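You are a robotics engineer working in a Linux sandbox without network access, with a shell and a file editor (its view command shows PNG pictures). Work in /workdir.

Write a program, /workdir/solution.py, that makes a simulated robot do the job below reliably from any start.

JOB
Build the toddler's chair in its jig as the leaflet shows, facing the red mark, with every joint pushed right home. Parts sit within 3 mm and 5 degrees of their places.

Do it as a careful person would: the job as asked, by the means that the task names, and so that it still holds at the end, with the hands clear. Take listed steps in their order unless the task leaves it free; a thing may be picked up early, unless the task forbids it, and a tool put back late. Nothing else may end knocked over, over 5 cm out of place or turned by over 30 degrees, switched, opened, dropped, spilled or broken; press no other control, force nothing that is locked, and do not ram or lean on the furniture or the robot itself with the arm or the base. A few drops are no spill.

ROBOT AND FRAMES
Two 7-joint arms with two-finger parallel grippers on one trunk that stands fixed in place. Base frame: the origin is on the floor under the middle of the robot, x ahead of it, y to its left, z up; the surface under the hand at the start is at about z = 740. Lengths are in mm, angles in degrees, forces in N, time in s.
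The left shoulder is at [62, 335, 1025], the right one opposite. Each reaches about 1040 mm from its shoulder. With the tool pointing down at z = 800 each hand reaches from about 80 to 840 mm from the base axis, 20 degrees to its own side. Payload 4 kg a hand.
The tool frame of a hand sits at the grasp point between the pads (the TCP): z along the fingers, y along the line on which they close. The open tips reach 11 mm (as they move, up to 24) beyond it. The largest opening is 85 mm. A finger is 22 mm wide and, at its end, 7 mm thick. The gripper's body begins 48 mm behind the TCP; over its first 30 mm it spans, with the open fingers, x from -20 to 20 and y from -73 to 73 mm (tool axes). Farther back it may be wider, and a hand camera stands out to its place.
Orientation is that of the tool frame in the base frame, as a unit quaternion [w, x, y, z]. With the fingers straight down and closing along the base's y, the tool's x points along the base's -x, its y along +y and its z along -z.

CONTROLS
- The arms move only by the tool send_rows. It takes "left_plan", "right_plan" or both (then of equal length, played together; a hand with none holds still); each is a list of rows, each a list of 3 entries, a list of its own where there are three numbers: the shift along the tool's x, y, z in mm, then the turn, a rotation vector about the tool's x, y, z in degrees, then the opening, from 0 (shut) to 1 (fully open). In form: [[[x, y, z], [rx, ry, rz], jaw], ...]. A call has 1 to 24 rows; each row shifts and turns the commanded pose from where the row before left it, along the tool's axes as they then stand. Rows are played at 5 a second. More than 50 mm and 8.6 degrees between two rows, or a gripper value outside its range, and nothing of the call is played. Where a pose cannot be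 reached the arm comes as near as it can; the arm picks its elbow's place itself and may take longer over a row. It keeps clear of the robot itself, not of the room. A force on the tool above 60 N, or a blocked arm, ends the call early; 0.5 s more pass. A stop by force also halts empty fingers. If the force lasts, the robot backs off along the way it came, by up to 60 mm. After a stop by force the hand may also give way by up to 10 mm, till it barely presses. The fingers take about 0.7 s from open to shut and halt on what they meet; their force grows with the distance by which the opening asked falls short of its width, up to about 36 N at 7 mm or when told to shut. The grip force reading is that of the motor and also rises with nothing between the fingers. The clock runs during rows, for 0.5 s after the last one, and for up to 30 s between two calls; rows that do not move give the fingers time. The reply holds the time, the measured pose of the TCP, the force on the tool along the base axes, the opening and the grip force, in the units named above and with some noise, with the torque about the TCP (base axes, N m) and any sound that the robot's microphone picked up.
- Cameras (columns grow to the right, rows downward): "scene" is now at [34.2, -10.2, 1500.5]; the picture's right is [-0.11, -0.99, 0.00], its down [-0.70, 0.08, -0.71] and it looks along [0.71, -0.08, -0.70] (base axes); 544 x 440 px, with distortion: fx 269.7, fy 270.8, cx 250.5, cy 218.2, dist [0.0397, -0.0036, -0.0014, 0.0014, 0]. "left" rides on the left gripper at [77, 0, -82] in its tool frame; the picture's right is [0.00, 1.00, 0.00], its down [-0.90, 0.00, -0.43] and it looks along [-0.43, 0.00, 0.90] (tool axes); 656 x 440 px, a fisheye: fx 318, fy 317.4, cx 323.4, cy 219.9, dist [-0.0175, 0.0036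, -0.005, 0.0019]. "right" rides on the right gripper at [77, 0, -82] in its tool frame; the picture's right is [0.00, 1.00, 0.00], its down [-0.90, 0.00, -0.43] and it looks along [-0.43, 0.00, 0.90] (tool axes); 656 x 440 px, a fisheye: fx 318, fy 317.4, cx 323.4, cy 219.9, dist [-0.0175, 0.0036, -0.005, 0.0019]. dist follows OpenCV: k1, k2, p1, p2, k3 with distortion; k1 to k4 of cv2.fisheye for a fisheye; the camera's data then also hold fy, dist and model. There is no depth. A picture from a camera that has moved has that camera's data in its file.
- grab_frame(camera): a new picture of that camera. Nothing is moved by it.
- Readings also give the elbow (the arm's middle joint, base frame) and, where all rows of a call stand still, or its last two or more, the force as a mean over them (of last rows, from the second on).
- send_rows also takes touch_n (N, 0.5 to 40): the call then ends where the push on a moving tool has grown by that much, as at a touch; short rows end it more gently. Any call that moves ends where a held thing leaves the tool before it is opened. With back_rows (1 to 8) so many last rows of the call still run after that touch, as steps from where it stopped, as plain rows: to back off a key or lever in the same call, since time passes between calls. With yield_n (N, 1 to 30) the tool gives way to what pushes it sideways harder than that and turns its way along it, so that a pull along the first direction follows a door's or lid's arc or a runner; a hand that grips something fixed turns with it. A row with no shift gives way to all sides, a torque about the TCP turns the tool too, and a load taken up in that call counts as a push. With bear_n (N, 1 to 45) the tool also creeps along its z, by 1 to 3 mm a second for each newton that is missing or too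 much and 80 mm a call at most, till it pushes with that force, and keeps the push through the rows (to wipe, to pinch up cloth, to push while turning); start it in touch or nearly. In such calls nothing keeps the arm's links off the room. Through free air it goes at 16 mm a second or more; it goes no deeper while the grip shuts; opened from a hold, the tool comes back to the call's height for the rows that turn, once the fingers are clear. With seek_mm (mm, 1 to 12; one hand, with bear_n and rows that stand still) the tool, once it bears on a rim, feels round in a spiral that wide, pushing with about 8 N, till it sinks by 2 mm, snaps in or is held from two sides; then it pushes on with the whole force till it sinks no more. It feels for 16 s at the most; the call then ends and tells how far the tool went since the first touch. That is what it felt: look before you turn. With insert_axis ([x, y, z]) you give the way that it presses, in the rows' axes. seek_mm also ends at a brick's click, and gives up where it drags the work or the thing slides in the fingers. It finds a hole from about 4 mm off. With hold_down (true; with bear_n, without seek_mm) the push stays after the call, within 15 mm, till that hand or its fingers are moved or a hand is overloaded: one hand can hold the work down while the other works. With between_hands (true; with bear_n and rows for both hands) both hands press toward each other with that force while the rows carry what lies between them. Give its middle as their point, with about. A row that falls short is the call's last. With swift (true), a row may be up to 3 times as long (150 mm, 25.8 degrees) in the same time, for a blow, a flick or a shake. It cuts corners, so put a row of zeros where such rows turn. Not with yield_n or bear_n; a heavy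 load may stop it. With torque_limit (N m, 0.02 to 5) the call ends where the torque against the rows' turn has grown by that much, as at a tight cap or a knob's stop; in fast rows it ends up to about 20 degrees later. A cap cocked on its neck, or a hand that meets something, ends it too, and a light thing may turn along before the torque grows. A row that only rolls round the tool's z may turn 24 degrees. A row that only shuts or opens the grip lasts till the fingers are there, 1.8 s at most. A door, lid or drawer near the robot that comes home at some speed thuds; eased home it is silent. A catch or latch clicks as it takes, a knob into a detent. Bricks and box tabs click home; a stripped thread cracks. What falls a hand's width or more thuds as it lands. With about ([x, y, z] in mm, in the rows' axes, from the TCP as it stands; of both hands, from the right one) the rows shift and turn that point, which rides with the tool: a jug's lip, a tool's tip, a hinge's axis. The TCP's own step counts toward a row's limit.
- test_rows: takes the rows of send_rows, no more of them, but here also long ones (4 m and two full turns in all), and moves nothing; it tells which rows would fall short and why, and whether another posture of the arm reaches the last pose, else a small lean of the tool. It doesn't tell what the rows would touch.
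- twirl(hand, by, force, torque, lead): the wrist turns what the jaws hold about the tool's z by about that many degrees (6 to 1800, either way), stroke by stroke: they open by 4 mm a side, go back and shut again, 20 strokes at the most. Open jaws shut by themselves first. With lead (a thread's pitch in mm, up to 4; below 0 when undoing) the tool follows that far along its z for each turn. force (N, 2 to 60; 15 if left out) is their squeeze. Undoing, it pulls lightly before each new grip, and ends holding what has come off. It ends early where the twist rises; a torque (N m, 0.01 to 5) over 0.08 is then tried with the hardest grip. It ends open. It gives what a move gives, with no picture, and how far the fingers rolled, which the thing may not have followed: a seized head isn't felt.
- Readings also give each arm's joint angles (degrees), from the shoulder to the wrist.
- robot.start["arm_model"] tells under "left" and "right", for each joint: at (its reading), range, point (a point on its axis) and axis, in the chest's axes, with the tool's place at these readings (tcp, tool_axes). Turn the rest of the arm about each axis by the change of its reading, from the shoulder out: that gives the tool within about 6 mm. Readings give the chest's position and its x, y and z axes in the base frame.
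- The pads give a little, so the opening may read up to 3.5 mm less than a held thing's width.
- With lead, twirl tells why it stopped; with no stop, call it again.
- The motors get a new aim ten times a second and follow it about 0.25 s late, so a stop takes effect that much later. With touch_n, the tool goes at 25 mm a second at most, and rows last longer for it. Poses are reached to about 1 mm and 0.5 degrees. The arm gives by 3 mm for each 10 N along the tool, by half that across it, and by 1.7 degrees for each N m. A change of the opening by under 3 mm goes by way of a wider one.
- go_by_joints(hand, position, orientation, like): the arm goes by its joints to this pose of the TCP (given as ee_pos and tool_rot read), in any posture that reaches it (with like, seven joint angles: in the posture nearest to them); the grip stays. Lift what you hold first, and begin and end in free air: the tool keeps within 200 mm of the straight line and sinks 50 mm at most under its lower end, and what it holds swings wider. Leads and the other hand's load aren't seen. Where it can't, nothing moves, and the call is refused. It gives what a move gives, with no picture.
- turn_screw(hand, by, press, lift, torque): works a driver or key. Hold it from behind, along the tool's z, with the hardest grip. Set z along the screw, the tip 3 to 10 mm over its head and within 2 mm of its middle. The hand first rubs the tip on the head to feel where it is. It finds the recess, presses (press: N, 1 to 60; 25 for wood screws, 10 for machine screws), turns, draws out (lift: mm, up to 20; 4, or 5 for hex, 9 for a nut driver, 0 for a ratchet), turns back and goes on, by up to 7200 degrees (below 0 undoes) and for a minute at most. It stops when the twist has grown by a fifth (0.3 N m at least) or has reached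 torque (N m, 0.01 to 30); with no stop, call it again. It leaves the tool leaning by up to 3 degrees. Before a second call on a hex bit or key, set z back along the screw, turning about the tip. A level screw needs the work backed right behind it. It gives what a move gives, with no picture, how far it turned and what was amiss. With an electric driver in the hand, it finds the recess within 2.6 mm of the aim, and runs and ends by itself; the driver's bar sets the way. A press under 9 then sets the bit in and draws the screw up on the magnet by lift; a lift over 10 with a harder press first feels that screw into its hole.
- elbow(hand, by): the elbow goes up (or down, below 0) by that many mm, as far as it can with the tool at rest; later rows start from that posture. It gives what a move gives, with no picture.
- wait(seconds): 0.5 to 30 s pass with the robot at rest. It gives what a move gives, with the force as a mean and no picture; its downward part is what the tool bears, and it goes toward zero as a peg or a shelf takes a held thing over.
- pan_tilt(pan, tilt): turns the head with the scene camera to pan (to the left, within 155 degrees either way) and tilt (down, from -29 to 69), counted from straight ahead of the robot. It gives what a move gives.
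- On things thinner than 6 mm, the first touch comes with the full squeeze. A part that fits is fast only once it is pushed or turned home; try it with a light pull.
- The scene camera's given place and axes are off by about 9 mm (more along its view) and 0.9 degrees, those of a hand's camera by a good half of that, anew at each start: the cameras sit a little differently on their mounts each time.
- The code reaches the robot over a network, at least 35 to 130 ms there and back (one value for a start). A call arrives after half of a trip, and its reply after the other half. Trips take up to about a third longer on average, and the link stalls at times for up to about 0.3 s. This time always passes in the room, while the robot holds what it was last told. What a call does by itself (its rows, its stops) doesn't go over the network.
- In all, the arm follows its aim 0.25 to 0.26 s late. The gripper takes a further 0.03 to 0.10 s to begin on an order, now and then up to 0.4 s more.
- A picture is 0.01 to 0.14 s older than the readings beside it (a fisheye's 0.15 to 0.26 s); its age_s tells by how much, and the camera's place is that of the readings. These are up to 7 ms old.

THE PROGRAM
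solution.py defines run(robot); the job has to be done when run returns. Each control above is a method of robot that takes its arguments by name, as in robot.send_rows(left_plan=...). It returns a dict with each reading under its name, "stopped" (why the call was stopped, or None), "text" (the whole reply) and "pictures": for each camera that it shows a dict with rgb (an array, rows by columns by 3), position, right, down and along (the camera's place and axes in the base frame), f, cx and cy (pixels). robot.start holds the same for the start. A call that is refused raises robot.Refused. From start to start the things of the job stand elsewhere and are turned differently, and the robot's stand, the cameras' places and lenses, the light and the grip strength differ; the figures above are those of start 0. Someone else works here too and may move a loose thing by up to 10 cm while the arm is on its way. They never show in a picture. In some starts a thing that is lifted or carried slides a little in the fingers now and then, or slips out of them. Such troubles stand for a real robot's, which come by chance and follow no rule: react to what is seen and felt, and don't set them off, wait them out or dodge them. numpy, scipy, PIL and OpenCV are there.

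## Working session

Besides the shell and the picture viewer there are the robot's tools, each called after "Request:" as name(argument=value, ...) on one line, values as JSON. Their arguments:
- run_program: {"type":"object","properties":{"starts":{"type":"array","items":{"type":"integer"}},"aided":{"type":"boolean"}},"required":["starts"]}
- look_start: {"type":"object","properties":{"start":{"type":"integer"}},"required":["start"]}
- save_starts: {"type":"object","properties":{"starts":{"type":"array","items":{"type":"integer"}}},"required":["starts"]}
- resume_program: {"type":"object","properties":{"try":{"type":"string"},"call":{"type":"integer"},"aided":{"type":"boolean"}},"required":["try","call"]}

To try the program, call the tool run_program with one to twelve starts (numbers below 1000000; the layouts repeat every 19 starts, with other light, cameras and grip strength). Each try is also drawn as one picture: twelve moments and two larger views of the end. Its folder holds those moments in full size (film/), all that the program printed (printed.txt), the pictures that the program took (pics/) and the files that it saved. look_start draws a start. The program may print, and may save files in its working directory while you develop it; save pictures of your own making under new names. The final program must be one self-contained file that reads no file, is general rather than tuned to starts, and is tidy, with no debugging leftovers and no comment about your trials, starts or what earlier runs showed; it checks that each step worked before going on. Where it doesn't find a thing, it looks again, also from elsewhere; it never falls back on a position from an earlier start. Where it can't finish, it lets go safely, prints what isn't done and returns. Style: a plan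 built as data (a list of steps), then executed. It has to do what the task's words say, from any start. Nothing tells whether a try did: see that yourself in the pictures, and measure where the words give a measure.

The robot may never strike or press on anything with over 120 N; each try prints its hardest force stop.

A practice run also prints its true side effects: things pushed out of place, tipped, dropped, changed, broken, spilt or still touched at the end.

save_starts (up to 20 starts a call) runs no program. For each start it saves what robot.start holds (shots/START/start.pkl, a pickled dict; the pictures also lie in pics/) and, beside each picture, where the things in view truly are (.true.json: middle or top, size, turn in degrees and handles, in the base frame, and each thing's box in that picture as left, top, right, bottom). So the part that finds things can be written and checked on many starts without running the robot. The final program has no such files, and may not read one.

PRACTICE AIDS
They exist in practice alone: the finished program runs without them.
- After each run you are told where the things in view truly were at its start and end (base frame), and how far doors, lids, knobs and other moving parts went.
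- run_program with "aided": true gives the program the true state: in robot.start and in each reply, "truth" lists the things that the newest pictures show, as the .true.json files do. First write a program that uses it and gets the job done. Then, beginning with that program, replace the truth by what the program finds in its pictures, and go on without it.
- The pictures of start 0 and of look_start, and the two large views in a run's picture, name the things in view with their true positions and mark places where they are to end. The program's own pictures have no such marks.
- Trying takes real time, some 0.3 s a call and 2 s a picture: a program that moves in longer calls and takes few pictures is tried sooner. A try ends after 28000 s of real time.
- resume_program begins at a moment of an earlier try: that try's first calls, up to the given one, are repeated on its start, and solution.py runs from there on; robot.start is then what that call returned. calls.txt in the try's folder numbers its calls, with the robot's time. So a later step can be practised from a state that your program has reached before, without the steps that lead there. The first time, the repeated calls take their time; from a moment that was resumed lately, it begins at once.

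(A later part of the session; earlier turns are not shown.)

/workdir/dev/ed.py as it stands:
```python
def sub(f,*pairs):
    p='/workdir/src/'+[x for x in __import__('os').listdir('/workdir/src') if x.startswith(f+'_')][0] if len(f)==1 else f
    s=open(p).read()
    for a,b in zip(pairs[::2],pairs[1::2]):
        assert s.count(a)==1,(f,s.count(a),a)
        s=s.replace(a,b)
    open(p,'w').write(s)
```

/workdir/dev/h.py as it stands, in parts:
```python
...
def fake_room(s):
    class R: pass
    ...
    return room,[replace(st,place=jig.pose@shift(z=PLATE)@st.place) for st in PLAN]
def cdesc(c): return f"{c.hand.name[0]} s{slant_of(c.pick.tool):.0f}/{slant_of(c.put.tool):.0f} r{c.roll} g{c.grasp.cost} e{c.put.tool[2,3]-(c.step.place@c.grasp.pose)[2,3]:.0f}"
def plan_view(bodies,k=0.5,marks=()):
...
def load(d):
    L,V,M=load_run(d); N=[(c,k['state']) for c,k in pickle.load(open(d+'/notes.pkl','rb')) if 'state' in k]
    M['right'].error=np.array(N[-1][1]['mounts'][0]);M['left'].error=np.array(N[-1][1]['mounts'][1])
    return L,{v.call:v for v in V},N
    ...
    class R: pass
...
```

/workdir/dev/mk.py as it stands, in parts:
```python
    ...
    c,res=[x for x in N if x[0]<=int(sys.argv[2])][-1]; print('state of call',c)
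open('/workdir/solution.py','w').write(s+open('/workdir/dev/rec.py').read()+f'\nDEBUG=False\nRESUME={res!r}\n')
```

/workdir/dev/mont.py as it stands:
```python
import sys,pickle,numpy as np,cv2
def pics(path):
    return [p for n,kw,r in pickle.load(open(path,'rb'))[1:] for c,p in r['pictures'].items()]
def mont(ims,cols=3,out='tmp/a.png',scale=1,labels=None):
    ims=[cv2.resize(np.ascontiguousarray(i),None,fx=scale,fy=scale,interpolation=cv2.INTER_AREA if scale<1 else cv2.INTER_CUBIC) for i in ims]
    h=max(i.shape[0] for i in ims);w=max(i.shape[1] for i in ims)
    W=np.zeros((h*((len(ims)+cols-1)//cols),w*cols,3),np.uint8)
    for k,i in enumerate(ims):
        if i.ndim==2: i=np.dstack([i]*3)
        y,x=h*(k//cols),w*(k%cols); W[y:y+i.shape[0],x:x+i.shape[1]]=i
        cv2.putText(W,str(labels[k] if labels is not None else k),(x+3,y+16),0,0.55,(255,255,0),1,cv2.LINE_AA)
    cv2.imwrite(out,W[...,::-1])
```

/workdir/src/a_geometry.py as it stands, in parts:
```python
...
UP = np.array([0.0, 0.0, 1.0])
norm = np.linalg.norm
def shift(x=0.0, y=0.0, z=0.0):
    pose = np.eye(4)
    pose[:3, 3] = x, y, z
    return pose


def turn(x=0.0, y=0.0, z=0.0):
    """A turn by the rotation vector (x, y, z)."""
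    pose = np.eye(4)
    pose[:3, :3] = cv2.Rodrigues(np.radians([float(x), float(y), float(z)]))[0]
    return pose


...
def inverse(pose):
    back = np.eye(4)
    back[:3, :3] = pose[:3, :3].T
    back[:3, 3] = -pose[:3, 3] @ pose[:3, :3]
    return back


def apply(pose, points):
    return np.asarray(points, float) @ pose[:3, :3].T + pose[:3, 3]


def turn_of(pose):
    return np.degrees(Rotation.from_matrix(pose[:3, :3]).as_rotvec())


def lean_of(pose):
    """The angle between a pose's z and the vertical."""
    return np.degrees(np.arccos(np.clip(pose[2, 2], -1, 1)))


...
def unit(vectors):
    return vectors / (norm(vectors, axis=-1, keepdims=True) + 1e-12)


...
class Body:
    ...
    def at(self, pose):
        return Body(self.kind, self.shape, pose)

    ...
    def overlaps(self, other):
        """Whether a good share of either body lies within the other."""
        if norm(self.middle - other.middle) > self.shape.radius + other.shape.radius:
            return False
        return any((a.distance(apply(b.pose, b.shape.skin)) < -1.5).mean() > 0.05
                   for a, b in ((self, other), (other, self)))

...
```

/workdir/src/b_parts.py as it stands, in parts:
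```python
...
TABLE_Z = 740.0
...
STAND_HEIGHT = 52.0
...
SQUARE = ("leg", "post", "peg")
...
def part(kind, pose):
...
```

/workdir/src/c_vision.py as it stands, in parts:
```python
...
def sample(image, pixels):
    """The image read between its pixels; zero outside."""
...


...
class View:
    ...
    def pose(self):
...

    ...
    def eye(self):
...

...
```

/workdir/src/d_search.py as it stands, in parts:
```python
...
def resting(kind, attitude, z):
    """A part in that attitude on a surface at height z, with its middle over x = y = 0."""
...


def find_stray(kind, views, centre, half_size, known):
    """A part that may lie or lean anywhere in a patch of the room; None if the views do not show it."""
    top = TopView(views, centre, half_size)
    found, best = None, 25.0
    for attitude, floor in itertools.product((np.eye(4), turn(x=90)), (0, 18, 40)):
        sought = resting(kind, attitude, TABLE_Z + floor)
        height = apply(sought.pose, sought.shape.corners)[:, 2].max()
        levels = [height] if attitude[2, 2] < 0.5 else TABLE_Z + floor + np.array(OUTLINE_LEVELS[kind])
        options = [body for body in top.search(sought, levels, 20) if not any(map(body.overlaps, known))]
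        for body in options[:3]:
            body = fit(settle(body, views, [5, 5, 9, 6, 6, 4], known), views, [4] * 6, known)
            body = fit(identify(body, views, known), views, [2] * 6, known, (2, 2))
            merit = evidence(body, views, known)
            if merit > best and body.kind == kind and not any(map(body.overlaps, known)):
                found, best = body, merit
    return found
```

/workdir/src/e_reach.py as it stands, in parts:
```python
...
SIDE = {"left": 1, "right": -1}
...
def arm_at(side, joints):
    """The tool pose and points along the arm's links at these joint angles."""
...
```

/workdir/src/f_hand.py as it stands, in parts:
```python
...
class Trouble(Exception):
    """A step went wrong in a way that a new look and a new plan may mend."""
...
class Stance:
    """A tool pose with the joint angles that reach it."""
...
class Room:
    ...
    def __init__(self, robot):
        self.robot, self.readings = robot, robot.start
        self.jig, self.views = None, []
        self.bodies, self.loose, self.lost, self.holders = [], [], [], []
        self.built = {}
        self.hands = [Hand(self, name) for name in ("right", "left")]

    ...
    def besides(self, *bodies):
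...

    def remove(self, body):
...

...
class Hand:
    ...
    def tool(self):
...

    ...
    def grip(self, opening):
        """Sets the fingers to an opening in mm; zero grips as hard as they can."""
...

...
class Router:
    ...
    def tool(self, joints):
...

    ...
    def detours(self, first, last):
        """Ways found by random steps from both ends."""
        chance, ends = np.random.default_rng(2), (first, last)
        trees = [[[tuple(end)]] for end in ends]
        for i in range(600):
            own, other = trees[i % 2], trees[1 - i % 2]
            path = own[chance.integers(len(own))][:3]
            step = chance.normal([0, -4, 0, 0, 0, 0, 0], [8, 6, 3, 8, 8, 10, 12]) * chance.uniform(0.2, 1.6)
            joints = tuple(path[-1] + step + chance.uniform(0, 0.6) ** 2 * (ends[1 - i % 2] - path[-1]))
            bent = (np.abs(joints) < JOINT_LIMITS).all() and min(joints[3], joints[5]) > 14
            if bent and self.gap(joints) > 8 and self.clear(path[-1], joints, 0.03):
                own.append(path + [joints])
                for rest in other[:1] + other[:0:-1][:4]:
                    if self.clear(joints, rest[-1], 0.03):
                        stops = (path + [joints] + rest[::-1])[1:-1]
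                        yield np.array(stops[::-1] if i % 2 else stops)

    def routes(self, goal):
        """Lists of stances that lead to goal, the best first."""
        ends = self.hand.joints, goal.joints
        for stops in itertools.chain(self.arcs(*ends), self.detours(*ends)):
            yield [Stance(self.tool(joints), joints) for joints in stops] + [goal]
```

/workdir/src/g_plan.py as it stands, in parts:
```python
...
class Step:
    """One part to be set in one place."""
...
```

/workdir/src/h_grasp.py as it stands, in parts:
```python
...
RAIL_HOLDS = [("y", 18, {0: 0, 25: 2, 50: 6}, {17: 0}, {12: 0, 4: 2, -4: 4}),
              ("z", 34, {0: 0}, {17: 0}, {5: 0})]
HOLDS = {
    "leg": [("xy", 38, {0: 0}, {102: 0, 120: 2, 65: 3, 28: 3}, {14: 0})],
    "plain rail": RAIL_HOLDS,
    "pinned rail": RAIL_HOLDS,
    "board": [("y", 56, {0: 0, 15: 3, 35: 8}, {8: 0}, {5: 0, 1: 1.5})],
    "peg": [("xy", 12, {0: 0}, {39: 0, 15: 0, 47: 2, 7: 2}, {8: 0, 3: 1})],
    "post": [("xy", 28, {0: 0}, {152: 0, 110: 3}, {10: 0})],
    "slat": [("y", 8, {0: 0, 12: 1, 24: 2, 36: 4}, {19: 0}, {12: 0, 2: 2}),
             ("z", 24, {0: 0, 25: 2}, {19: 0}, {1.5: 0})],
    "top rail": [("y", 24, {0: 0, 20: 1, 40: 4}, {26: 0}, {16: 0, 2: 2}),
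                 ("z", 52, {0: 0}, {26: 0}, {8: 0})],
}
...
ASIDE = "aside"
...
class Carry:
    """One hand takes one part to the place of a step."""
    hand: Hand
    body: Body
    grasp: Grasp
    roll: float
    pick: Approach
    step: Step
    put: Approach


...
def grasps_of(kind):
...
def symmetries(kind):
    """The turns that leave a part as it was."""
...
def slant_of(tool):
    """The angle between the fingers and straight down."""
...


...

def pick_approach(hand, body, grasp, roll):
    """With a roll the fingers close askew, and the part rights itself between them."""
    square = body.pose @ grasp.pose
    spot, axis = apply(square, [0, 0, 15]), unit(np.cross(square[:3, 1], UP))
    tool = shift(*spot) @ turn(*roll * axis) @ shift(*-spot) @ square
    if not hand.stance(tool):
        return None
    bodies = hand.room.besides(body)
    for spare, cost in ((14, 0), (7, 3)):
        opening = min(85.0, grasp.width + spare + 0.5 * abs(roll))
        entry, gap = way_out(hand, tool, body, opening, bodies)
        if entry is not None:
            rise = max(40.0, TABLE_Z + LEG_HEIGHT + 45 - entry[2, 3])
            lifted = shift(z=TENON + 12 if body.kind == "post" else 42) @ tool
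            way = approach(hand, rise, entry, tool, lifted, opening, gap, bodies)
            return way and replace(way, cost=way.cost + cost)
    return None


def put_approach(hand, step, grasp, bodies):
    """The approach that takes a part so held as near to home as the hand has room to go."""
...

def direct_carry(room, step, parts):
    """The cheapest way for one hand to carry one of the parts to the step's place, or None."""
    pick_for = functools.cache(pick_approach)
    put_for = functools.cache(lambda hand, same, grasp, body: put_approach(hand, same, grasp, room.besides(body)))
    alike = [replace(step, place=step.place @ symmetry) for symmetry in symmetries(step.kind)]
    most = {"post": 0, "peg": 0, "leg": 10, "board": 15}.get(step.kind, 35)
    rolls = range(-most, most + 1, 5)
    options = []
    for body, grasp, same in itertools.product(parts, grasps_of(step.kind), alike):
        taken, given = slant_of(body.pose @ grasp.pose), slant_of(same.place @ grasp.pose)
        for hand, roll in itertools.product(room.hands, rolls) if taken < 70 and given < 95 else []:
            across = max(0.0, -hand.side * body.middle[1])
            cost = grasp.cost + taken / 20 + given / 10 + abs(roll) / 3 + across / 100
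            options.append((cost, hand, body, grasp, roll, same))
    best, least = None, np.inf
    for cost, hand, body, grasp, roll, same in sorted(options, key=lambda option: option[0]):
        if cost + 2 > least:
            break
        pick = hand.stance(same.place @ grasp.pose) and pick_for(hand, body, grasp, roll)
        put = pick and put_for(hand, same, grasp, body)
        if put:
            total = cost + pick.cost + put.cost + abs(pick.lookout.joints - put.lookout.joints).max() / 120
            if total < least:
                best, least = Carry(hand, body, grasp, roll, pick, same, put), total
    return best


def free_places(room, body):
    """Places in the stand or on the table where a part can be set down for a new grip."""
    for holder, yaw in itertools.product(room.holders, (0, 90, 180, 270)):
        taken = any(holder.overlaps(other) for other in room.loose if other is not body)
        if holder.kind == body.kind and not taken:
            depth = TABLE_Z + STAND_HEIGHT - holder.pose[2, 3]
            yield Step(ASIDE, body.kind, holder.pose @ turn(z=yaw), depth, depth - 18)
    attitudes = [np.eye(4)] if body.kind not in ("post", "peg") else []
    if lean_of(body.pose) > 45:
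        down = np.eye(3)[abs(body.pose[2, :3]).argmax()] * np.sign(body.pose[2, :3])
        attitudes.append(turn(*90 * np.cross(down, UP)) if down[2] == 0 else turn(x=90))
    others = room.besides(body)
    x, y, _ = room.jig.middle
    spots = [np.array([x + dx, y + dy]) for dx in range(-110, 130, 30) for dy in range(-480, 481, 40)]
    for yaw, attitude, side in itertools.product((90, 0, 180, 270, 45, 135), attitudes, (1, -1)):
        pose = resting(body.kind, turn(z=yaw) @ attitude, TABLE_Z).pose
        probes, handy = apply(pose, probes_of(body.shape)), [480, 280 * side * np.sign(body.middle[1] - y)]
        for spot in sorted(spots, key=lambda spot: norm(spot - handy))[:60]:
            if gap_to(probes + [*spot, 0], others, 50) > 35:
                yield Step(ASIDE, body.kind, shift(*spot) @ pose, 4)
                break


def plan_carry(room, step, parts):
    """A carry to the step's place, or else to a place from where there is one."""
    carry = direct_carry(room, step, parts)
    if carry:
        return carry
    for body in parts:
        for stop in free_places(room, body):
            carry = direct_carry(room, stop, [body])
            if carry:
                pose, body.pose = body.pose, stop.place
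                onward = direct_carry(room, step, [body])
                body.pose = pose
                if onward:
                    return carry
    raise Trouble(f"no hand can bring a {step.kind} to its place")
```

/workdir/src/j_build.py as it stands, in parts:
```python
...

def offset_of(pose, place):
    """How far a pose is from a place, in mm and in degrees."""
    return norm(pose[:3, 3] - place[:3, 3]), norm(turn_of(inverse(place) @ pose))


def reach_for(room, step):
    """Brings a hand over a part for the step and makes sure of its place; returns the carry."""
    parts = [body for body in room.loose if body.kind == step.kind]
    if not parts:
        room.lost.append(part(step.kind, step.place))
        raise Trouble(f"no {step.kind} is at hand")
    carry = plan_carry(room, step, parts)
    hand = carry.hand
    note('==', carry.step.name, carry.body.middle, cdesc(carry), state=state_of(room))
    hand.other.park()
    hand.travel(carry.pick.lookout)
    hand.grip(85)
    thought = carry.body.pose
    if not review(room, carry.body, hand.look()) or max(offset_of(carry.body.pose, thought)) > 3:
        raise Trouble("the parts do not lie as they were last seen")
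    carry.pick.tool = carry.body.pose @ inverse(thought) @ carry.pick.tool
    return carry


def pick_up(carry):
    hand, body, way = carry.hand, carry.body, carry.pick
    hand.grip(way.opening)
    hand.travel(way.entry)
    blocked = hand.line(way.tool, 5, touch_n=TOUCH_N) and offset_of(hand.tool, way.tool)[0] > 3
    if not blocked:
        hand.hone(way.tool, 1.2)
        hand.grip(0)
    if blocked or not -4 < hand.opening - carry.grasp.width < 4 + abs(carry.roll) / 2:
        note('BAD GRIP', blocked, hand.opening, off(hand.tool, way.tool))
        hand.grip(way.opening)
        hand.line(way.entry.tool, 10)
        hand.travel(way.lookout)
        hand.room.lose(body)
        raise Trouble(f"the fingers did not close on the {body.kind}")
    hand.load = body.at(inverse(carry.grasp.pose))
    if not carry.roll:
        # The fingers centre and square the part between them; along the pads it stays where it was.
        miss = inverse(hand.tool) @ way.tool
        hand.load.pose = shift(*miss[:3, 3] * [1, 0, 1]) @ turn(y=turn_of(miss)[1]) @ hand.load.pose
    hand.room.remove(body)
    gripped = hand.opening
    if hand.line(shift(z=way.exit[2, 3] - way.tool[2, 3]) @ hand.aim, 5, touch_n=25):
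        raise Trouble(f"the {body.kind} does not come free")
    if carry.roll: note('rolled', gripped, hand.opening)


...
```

```bash
cd /workdir; export OMP_NUM_THREADS=1; cat > tmp/q.py <<'E'
exec(open('dev/h.py').read())
C=[]
for d in sorted(glob.glob('runs/0*/log.pkl')):
    last=None
    for i,(n,kw,r) in enumerate(pickle.load(open(d,'rb'))):
        if n=='go_by_joints' and r['stopped'] and 'like' in kw:
            h=kw['hand']; C.append((d[5:-8],i,SIDE[h],np.array(last[h+'_joint angles']),np.array(kw['like']),np.array(r[h+'_joint angles']),r['time_s']-last['time_s']))
        if 'time_s' in r: last=r
a=np.array([-18.8, 40.8, -1.1, 75.9, 7.5, 58.4, 128.2]);b=np.array([-7.46,6.47,5.39,83.66,13.63,64.21,-73.94]);k=np.array([45,-12,0,0,0,0,0.]);A,B_=a+k,b+k
C.append(('x',0,-1,B_+.9*(A-B_),B_,B_+[-8.1,36.4,-4.7,-25,-4.7,17.8,158.6],3.0))
for d,i,s,a,l,q,t in C:
    S=np.linspace(0,1,201); T=arm_at(s,q)[0]
    P=np.array([arm_at(s,a+(l-a)*x)[0][:3,3] for x in S]); e=norm(P-T[:3,3],axis=1)
    P2=P[0]+S[:,None]*(P[-1]-P[0]); e2=norm(P2-T[:3,3],axis=1)
    print(d,i,round(t,1),'delta',(l-a).round(),'moved',(q-a).round(),'joint line',S[e.argmin()],e.min().round(),'cart',S[e2.argmin()].round(2),e2.min().round())
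    A0=arm_at(s,a)[0]; print('     rot goal',A0[:3,:3]@turn_of(inverse(A0)@arm_at(s,l)[0]),'rot now',A0[:3,:3]@turn_of(inverse(A0)@T))
E
python tmp/q.py
```

```text
005_start0 40 2.3 delta [ 18.   1.  -3. -16.   2.  15.  80.] moved [ 3.  0. -2. -4.  1.  3. 15.] joint line 0.195 2.0 cart 0.2 8.0
     rot goal [ -0.37   0.15 100.28] rot now [ 0.25  0.37 19.32]
010_start18 289 2.3 delta [-16. -44.   1.  25.  -3.  21.  17.] moved [-11. -30.   0.  17.  -2.  12.  11.] joint line 0.66 7.0 cart 0.68 43.0
     rot goal [-0.71 -0.64  2.54] rot now [ 0.9  -1.32  1.09]
013_start3 79 3.1 delta [18.  2. -1. -8. -3.  3. 40.] moved [18.  2. -2. -9. -3.  4. 39.] joint line 0.995 2.0 cart 1.0 2.0
     rot goal [-0.06  0.08 57.3 ] rot now [-0.09  0.17 57.02]
013_start3 209 2.1 delta [ -1. -12.  -1.  -9.  10.  19. -14.] moved [  0. -12.   0.  -9.   9.  18. -14.] joint line 1.0 2.0 cart 1.0 2.0
     rot goal [-0.  0. -0.] rot now [-0.18 -0.18 -0.27]
013_start3 288 2.0 delta [  0. -12.   0.  -9.   6.  19. -11.] moved [  1. -12.   1. -10.   5.  20. -11.] joint line 0.995 0.0 cart 1.0 1.0
     rot goal [0. 0. 0.] rot now [-0.12 -0.02  0.19]
017_start0 149 2.9 delta [ 21.  35.   1. -66.  -1.  31. -21.] moved [ 15.  25.   1. -47.  -1.  22. -14.] joint line 0.715 2.0 cart 0.74 30.0
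     rot goal [-0.03  0.21 -1.64] rot now [ 0.05  0.44 -0.51]
017_start14 124 4.9 delta [  11.  -34.    6.    8.    6.    6. -202.] moved [ -3.   3.  -1. -24. -11.  32. -57.] joint line 0.325 18.0 cart 0.34 25.0
     rot goal [-38.02  31.54 154.46] rot now [ 11.33   6.44 -63.3 ]
017_start18 58 4.8 delta [ 15.  38.  -2. -87.  -2.  38.  92.] moved [ 13.  35.  -3. -79.  -1.  35.  82.] joint line 0.895 1.0 cart 0.94 16.0
     rot goal [ -0.2   -0.01 103.64] rot now [ 0.43  0.51 92.76]
017_start18 307 2.7 delta [ -2. -19.  -2. -14.   2.  33.  -2.] moved [ -1. -19.  -1. -13.   2.  32.  -2.] joint line 0.985 1.0 cart 0.98 1.0
     rot goal [-0.  0.  0.] rot now [ 0.01 -0.47 -0.  ]
017_start18 392 3.3 delta [ 64.  12.   0. -20.  -0.   8.  19.] moved [ 60.  11.  -1. -19.   0.   7.  18.] joint line 0.9450000000000001 1.0 cart 0.94 18.0
     rot goal [-0.03 -0.26 82.43] rot now [ 0.16 -0.35 77.88]
017_start3 98 3.3 delta [ 24.  26.  -0. -46.  -0.  20. -61.] moved [ 21.  22.   1. -40.  -1.  18. -52.] joint line 0.855 0.0 cart 0.86 15.0
     rot goal [  0.04  -0.   -37.  ] rot now [ -0.05   0.38 -31.69]
x 0 3.0 delta [  10.  -31.    6.    7.    6.    5. -182.] moved [  2.   6.   1. -18.   1.  23. -23.] joint line 0.145 2.0 cart 0.15 8.0
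     rot goal [  88.05   17.81 -155.5 ] rot now [  0.2    7.87 -24.63]
```

```bash
cd /workdir; export OMP_NUM_THREADS=1; python - <<'E'
s=open('tmp/q.py').read()
s=s[:s.index("    print(d,i,round(t,1)")]+'''    sh=S[e.argmin()]; g=lambda q:np.degrees(np.arcsin(arm_at(s,q)[0][2,:2]))
    print(d,i,sh,'start',g(a),'goal',g(l),'now',g(q),'lin',g(a)+sh*(g(l)-g(a)),'jointline',g(a+sh*(l-a)))
'''
exec(s)
E
```

```text
005_start0 40 0.195 start [-0.17 -0.31] goal [ 0. -0.] now [-0.41  0.06] lin [-0.13 -0.25] jointline [-0.07 -0.27]
010_start18 289 0.66 start [ 7.57 -0.2 ] goal [6.85 0.43] now [8.46 1.13] lin [7.1  0.22] jointline [7.04 0.28]
013_start3 79 0.995 start [ 7.54 -0.09] goal [ 7.5 -0. ] now [7.44 0.07] lin [ 7.5 -0. ] jointline [ 7.49 -0.  ]
013_start3 209 1.0 start [-22.58   0.42] goal [-22.58   0.42] now [-22.48   0.2 ] lin [-22.58   0.42] jointline [-22.58   0.42]
013_start3 288 0.995 start [-22.45  -0.12] goal [-22.45  -0.12] now [-22.33  -0.14] lin [-22.45  -0.12] jointline [-22.46  -0.12]
017_start0 149 0.715 start [0.03 0.21] goal [ 0. -0.] now [ 0.08 -0.24] lin [0.01 0.06] jointline [0.13 0.02]
017_start14 124 0.325 start [-7.63  0.02] goal [ 20.65 -19.61] now [ 2.22 -7.49] lin [ 1.56 -6.36] jointline [-3.26 14.43]
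017_start18 58 0.895 start [ 7.36 -0.1 ] goal [ 7.5 -0. ] now [6.79 0.07] lin [ 7.48 -0.01] jointline [ 6.97 -0.17]
017_start18 307 0.985 start [-0.08 -0.07] goal [-0.08 -0.07] now [-0.07  0.4 ] lin [-0.08 -0.07] jointline [-0.1  -0.07]
017_start18 392 0.9450000000000001 start [-0.14 -0.2 ] goal [ 0. -0.] now [ 0.19 -0.06] lin [-0.01 -0.01] jointline [-0.   -0.01]
017_start3 98 0.855 start [-0.01  0.04] goal [-0. -0.] now [-0.38 -0.05] lin [-0.    0.01] jointline [0.01 0.01]
x 0 0.145 start [-13.12  15.26] goal [ 22.27 -30.98] now [-8.46  9.19] lin [-7.99  8.55] jointline [-5.79 22.47]
```

```bash
cd /workdir; export OMP_NUM_THREADS=1; python - <<'E'
exec(open('dev/ed.py').read())
sub('f','''            yield [Stance(self.tool(joints), joints) for joints in stops] + [goal]
''','''            path = [ends[0], *stops, ends[1]]
            stops = [joints for start, end in zip(path, path[1:]) for joints in self.stages(start, end)]
            yield [Stance(self.tool(joints), joints) for joints in stops[:-1]] + [goal]
''','''    def routes(self, goal):''','''    def stages(self, start, end):
        """The robot bends a swing to keep a load from tilting; short stages hold it to the way that was checked."""
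        ups = [self.tool(start + share * (end - start))[2, :3] for share in np.linspace(0, 1, 5)]
        tilt = np.degrees(norm(ups - unit(np.linspace(ups[0], ups[-1], 5)), axis=1).max())
        return np.linspace(start, end, int(np.sqrt(tilt / 3.5)) + 2 if self.hand.load else 2)[1:]

    def routes(self, goal):''',
'''            if bent and self.gap(joints) > 8 and''','''            over_table = not self.hand.load or self.tool(joints)[0, 3] > min(self.tool(end)[0, 3] for end in ends) - 20
            if bent and over_table and self.gap(joints) > 8 and''')
sub('d','''def find_stray(''','''class Relief:
    """The heights of the table and of all that stands on it and begins below a ceiling."""
    ORIGIN = np.array([200, -900])

    def __init__(self, bodies, ceiling):
        self.heights = np.full((1800, 1100), TABLE_Z, np.float32)
        pieces = [apply(body.pose, piece) for body in bodies for piece in body.shape.pieces]
        for piece in sorted(pieces, key=lambda piece: piece[:, 2].max()):
            if piece[:, 2].min() < ceiling:
                outline = cv2.convexHull(np.round(piece[:, :2] - self.ORIGIN).astype(np.int32))
                cv2.fillConvexPoly(self.heights, outline, piece[:, 2].max())

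    def rest(self, body):
        """The body let down and tilted about its middle till it lies as low as it can."""
        middle, best = body.middle, np.zeros(2)
        points = apply(body.pose, body.shape.edge_points) - middle
        for step in (9, 3, 1):
            tilts = best + step * np.array(sorted(itertools.product(range(-4, 5), repeat=2), key=norm))
            turned = np.array([apply(turn(*tilt), points) for tilt in tilts]) + middle
            lifts = (sample(self.heights, turned[..., :2] - self.ORIGIN) - turned[..., 2]).max(1)
            best = tilts[lifts.argmin()]
        return body.at(shift(*middle + lifts.min() * UP) @ turn(*best) @ shift(*-middle) @ body.pose)


def find_stray(''')
E
cat > dev/mkstates.py <<'E'
exec(open('dev/h.py').read())
out={}
for s in range(19):
    room,steps=fake_room(s); out[s]=[]
    H=[(b.kind,b.pose.copy()) for b in room.loose if b.kind in('post','peg')]
    for st in steps:
        P=[b for b in room.loose if b.kind==st.kind]
        b=(direct_carry(room,st,P) or Carry(*[None,P[0]]+[None]*5)).body
        out[s].append(([(x.kind,x.pose.copy(),x in room.loose) for x in room.bodies],room.bodies.index(b),H))
        room.loose.remove(b); b.pose=st.place
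pickle.dump(out,open('tmp/states.pkl','wb'))
E
time python dev/mkstates.py
cat >> dev/h.py <<'E'
def drop_case(n,kinds=None):
    global STATES
    if 'STATES' not in globals(): STATES=pickle.load(open('/workdir/tmp/states.pkl','rb'))
    g=np.random.default_rng(n); s=n%19; k=g.choice([i for i,st in enumerate(PLAN) if not kinds or st.kind in kinds])
    room,steps=fake_room(s); bs,i,H=STATES[s][k]
    room.bodies=[part(a,p) for a,p,l in bs]; room.loose=[b for b,x in zip(room.bodies,bs) if x[2]]; room.jig=room.bodies[0]; room.holders=[part(*h) for h in H]
    room.built=dict(enumerate(b for b in room.besides(*room.loose) if b.kind in HOLDS))
    b=room.bodies[i]; st=steps[k]; room.remove(b); R=Relief(room.bodies,2000)
    while True:
        share=0 if g.random()<0.5 else g.random()
        xy=(b.middle+share*(part(st.kind,st.place).middle-b.middle))[:2]+g.normal(0,70 if b.kind in SQUARE else 35,2)
        yaw=g.uniform(0,360) if b.kind in SQUARE else np.degrees(np.arctan2(b.pose[1,0],b.pose[0,0]))+g.normal(0,20)
        roll=0 if b.kind=='board' or 'rail' in b.kind and g.random()<0.4 else g.choice([90,-90])
        att=turn(z=yaw)@turn(x=roll)@turn(z=90*g.integers(4)*(b.kind in SQUARE))
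        c=resting(b.kind,att,TABLE_Z); c.pose=shift(*xy)@c.pose; d=R.rest(c)
        tilt=norm(turn_of(inverse(c.pose)@d.pose))
        if tilt<(30 if b.kind!='peg' else 22) and xy[0]>room.jig.middle[0]-170 and d.middle[2]<935: break
    room.lay(d); return room,st,d,tilt
E
cat > dev/t11.py <<'E'
exec(open('dev/h.py').read())
def note(*a,**k): pass
bad=0;a,b=int(sys.argv[1]),int(sys.argv[2])
for n in range(a,b):
    room,st,d,tilt=drop_case(n,sys.argv[3:]); t=time.time(); out=[]; where=f"{n} {d.kind} {(d.middle-room.jig.middle*[0,1,0]).round()} jx{room.jig.middle[0]:.0f} lean {lean_of(d.pose):.0f} tilt {tilt:.0f}"
    try:
        for i in range(4):
            c=plan_carry(room,st,[d]); out.append(cdesc(c))
            if c.step.name!=ASIDE: break
            d.pose=c.step.place
        else: out.append('LOOP'); bad+=1
    except Trouble: out.append('NONE'); bad+=1
    print(where,f'{time.time()-t:.0f}s',' > '.join(out),flush=True)
print('bad',bad,'of',b-a)
E
(timeout 400 python dev/t11.py 0 40 > tmp/o1.txt & timeout 400 python dev/t11.py 40 80 > tmp/o2.txt; wait); cat tmp/o1.txt tmp/o2.txt | grep -E "NONE|LOOP|bad"; cat tmp/o[12].txt | wc -l
```

```text
10 post [ 670. -410.  806.] jx580 lean 90 tilt 0 1s NONE
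14 leg [ 626. -284.  793.] jx630 lean 90 tilt 0 0s NONE
28 peg [ 424. -156.  746.] jx530 lean 90 tilt 0 21s NONE
bad 3 of 40
41 peg [ 671. -485.  746.] jx630 lean 90 tilt 0 11s NONE
47 leg [ 363. -294.  759.] jx530 lean 90 tilt 0 1s NONE
49 leg [414.  59. 759.] jx579 lean 90 tilt 0 2s NONE
50 post [ 497. -474.  804.] jx530 lean 108 tilt 29 2s NONE
71 top rail [878. 279. 752.] jx630 lean 90 tilt 0 4s NONE
bad 5 of 40
82
real	8m7.378s
user	8m3.112s
sys	0m1.072s
```

```bash
cd /workdir; export OMP_NUM_THREADS=1; python - <<'E'
exec(open('dev/ed.py').read())
s=open('src/h_grasp.py').read()
s=s[:s.index('def direct_carry')]+'''def free_places(room, body):
    """Places in the stand or on the table, easy to reach, where a part can be set down for a new grip."""
    others = room.besides(body)
    for holder, yaw in itertools.product(room.holders, (0, 90, 180, 270)):
        if holder.kind == body.kind and not any(holder.overlaps(other) for other in others if other in room.loose):
            depth = TABLE_Z + STAND_HEIGHT - holder.pose[2, 3]
            yield Step(ASIDE, body.kind, holder.pose @ turn(z=yaw), depth, depth - 18)
    attitudes = [] if body.kind in ("post", "peg") else [np.eye(4)]
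    if lean_of(body.pose) > 45:
        sides = [turn(x=90), turn(x=-90)] + ([turn(y=90), turn(y=-90)] if body.kind in SQUARE else [turn(x=180)])
        attitudes.append(max(sides, key=lambda side: side[2, :3] @ body.pose[2, :3]))
    relief, (x, y, _) = Relief(others), room.jig.middle
    clearance = cv2.distanceTransform(np.uint8(relief.heights < TABLE_Z + 1), cv2.DIST_L2, 3)
    spots = np.array([(x + dx, y + dy) for dx in range(-130, 200, 10) for dy in range(-540, 481, 10)])
    for attitude, yaw, side in itertools.product(attitudes, (90, 0, 180, 270, 45, 135, 225, 315), (1, -1)):
        pose = resting(body.kind, turn(z=yaw) @ attitude, TABLE_Z).pose
        outlines = spots[:, None] + apply(pose, body.shape.edge_points[::3])[:, :2]
        gaps = sample(clearance, outlines - relief.ORIGIN).min(1) * (outlines[..., 0].min(1) > x - 155)
        handy = [500, 280 * side * np.sign(body.middle[1] - y)]
        best = np.argmax(np.where(gaps > 12, 8 * np.minimum(gaps, 55) - norm(spots - handy, axis=1), -np.inf))
        if gaps[best] > 12:
            yield Step(ASIDE, body.kind, shift(*spots[best]) @ pose, 4, 4)


def skews_of(body):
    """The rolls and yaws by which the fingers may close askew on a part."""
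    upright = lean_of(body.pose) < 8
    most = {"post": 0, "peg": 0, "leg": 10, "board": 15}.get(body.kind, 35) if upright else 30
    rolls = [(roll, 0) for roll in range(-most, most + 1, 5 if upright else 10)]
    return rolls + ([] if upright else list(itertools.product((-20, 0, 20), (-25, 25))))


class Planner:
    """Chooses the hand, the part and the grasp for a step."""

    def __init__(self, room):
        self.room, self.picks = room, {}

    def pick(self, hand, body, grasp, skew):
        key = hand, body.pose.tobytes(), grasp, skew
        if key not in self.picks:
            self.picks[key] = pick_approach(hand, body, grasp, skew)
        return self.picks[key]

    def direct(self, step, parts):
        """The cheapest way for one hand to carry one of the parts to the step's place, or None."""
        room = self.room
        put_for = functools.cache(lambda hand, same, grasp, body: put_approach(hand, same, grasp, room.besides(body)))
        alike = [replace(step, place=step.place @ symmetry) for symmetry in symmetries(step.kind)]
        options = []
        for body, grasp in itertools.product(parts, grasps_of(step.kind)):
            taken = slant_of(body.pose @ grasp.pose)
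            for same, hand in itertools.product(alike, room.hands) if taken < 80 else []:
                given = slant_of(same.place @ grasp.pose)
                cost = grasp.cost + taken / 20 + given / 10 + max(0.0, -hand.side * body.middle[1]) / 100
                if given < 95:
                    options += [(cost + abs(roll) / 3 + abs(yaw) / 2, hand, body, grasp, (roll, yaw), same)
                                for roll, yaw in skews_of(body)]
        best, least = None, np.inf
        for cost, hand, body, grasp, skew, same in sorted(options, key=lambda option: option[0]):
            if cost + 2 > least:
                break
            pick = self.pick(hand, body, grasp, skew)
            put = pick and put_for(hand, same, grasp, body)
            if put:
                total = cost + pick.cost + put.cost + abs(pick.lookout.joints - put.lookout.joints).max() / 120
                if total < least:
                    best, least = Carry(hand, body, grasp, skew, pick, same, put), total
        return best

    def carry(self, step, parts):
        """A carry to the step's place; else to a place from where there is one; else into the open."""
        carry, halfway = self.direct(step, parts), None
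        if carry:
            return carry
        for body in parts:
            for stop in free_places(self.room, body):
                carry = self.direct(stop, [body])
                if carry:
                    pose, body.pose = body.pose, stop.place
                    onward = self.direct(step, [body])
                    body.pose = pose
                    if onward:
                        return carry
                    if not any(max(offset_of(stop.place, used)) < 30 for used in self.room.stops):
                        halfway = halfway or (carry, stop)
        if halfway:
            self.room.stops.append(halfway[1].place)
        return halfway and halfway[0]


'''
open('src/h_grasp.py','w').write(s)
sub('h','''def pick_approach(hand, body, grasp, roll):
    """With a roll the fingers close askew, and the part rights itself between them."""
    square = body.pose @ grasp.pose
    spot, axis = apply(square, [0, 0, 15]), unit(np.cross(square[:3, 1], UP))
    tool = shift(*spot) @ turn(*roll * axis) @ shift(*-spot) @ square
''','''def pick_approach(hand, body, grasp, skew):
    """With a skew, a roll and a yaw, the fingers close aslant, and the part rights itself between them."""
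    square = body.pose @ grasp.pose
    spot, axis = apply(square, [0, 0, 15]), unit(square[[1, 0, 2], 1] * [1, -1, 0])
    tool = shift(*spot) @ turn(z=skew[1]) @ turn(*skew[0] * axis) @ shift(*-spot) @ square
''',"0.5 * abs(roll))","0.5 * norm(skew))","    roll: float\n","    skew: tuple\n",
'''("z", 34, {0: 0}, {17: 0}, {5: 0})]''','''("z", 34, {0: 0, 58: 7}, {17: 0}, {5: 0, 0: 2})]''',
'''{8: 0, 3: 1})],''','''{8: 0, 3: 1}),
            ("z", 54, {0: 8}, {27: 0}, {4: 0})],''',
"{14: 0})],","{14: 0, -4: 4})],","{152: 0, 110: 3}, {10: 0}","{152: 0, 110: 3, 75: 6}, {10: 0, -2: 4}",
'''{0: 0, 15: 3, 35: 8}''','''{0: 0, 15: 3, 35: 8, 65: 16}''',
'''{0: 0, 25: 2}, {19: 0}, {1.5: 0}''','''{0: 0, 20: 2, 40: 4}, {19: 0}, {1.5: 0, -2: 4}''',
'''("z", 52, {0: 0}, {26: 0}, {8: 0})''','''("z", 52, {0: 0, 20: 3}, {26: 0}, {8: 0, 0: 2})''')
sub('d',"def __init__(self, bodies, ceiling):","def __init__(self, bodies, ceiling=np.inf):")
sub('f',"        self.built = {}\n","        self.built, self.stops = {}, []\n")
s=open('src/j_build.py').read()
a=s.index('def offset_of'); b=s.index('def reach_for'); f=s[a:b]; s=s[:a]+s[b:]
s=s.replace("abs(carry.roll) / 2","norm(carry.skew) / 2").replace("if not carry.roll:","if not any(carry.skew):").replace("if carry.roll:","if any(carry.skew):")
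s=s.replace("""    carry = plan_carry(room, step, parts)
""","""    carry = Planner(room).carry(step, parts)
    if not carry:
        raise Trouble(f"no hand can bring a {step.kind} to its place")
""")
open('src/j_build.py','w').write(s)
sub('a','def lean_of',f+'def lean_of')
for p in ('dev/h.py','dev/rec.py'): sub(p,"r{c.roll}","r{c.skew[0]},{c.skew[1]}")
sub('dev/t11.py',"c=plan_carry(room,st,[d]); out","c=Planner(room).carry(st,[d])\n            if not c: raise Trouble()\n            out","range(4)","range(5)")
E
(timeout 560 python dev/t11.py 0 60 > tmp/o1.txt & timeout 560 python dev/t11.py 60 120 > tmp/o2.txt; wait); cat tmp/o1.txt tmp/o2.txt | grep -E "NONE|LOOP|bad|>"; cat tmp/o[12].txt | wc -l
```

```text
10 post [ 670. -410.  806.] jx580 lean 90 tilt 0 2s r s23/68 r0,0 g6 e0 > r s15/15 r0,0 g0 e0
14 leg [ 626. -284.  793.] jx630 lean 90 tilt 0 3s r s30/60 r0,0 g3 e0 > r s0/0 r0,0 g0 e0
22 post [ 709. -461.  806.] jx630 lean 90 tilt 0 2s r s30/68 r20,0 g0 e0 > r s15/15 r0,0 g0 e0
27 leg [ 471. -262.  767.] jx531 lean 91 tilt 28 5s r s56/38 r-10,0 g2 e0 > r s7/7 r0,0 g0 e0
28 peg [ 424. -156.  746.] jx530 lean 90 tilt 0 13s r s23/22 r0,-25 g8 e0 > r s38/52 r0,0 g1 e20
35 leg [ 460. -349.  788.] jx530 lean 116 tilt 26 4s r s34/82 r0,0 g0 e0 > l s0/0 r0,0 g0 e0
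41 peg [ 671. -485.  746.] jx630 lean 90 tilt 0 7s NONE
47 leg [ 363. -294.  759.] jx530 lean 90 tilt 0 3s r s10/90 r10,0 g0 e0 > r s0/0 r0,0 g0 e0
50 post [ 497. -474.  804.] jx530 lean 108 tilt 29 15s r s29/38 r0,0 g0 e0 > l s38/53 r0,-25 g0 e0
bad 1 of 60
67 post [ 717. -455.  806.] jx580 lean 90 tilt 0 4s r s52/38 r0,0 g0 e0 > r s7/7 r0,0 g0 e0
69 leg [ 528. -350.  759.] jx530 lean 90 tilt 0 3s l s55/38 r-20,25 g7 e0 > l s0/0 r0,0 g0 e0
81 leg [ 384. -494.  759.] jx530 lean 90 tilt 0 3s r s15/75 r0,0 g0 e0 > l s0/0 r0,0 g0 e0
82 post [ 553. -358.  778.] jx580 lean 107 tilt 17 5s r s25/82 r0,0 g0 e0 > r s30/30 r0,0 g0 e0
85 post [ 640. -517.  790.] jx530 lean 116 tilt 27 2s r s10/30 r0,0 g7 e0 > r s8/82 r0,0 g0 e0
100 post [ 678. -285.  754.] jx530 lean 90 tilt 0 2s r s30/60 r0,0 g0 e0 > r s7/7 r0,0 g0 e0
102 board [695. 328. 748.] jx530 lean 0 tilt 0 3s NONE
107 leg [ 597. -549.  759.] jx530 lean 90 tilt 0 5s r s7/7 r0,25 g7 e0 > r s0/90 r0,0 g0 e0
113 plain rail [ 466. -369.  775.] jx530 lean 91 tilt 20 319s r s20/0 r0,0 g0 e0 > r s15/15 r0,0 g0 e0 > l s0/0 r0,0 g0 e0 > l s0/0 r0,0 g0 e0 > l s0/0 r0,0 g0 e0 > LOOP
114 leg [ 519. -464.  759.] jx580 lean 90 tilt 0 2s r s8/82 r0,0 g2 e0 > r s0/0 r0,0 g0 e0
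bad 2 of 60
122
```

```bash
cd /workdir; ls; wc -l src/*.py dev/*.py; ls runs | tail -20; nproc
```

```text
dev
pics
runs
shots
solution.py
src
start0
tmp
   194 src/a_geometry.py
   106 src/b_parts.py
   267 src/c_vision.py
   217 src/d_search.py
    89 src/e_reach.py
   273 src/f_hand.py
    46 src/g_plan.py
   261 src/h_grasp.py
   123 src/i_look.py
   281 src/j_build.py
    35 dev/ba0.py
    69 dev/base0.py
    10 dev/cal_all.py
    33 dev/cam0.py
     7 dev/ed.py
   129 dev/h.py
     8 dev/m0.py
    13 dev/main_pull.py
    19 dev/main_survey.py
     8 dev/mk.py
    11 dev/mkstates.py
    12 dev/mont.py
    19 dev/plot_layouts.py
    48 dev/rec.py
    14 dev/t1.py
    13 dev/t10.py
    16 dev/t11.py
    33 dev/t2.py
    29 dev/t3.py
    11 dev/t4.py
     5 dev/t5.py
    14 dev/t6.py
    11 dev/t7.py
    17 dev/t8.py
    14 dev/t9.py
  2455 total
009_start14
009_start15
009_start16
009_start17
009_start18
010_start16
010_start18
011_start18
012_start18
013_start16
013_start3
014_start16
015_start16
016_start16
017_start0
017_start14
017_start18
017_start3
018_start14
019_start14
2
```

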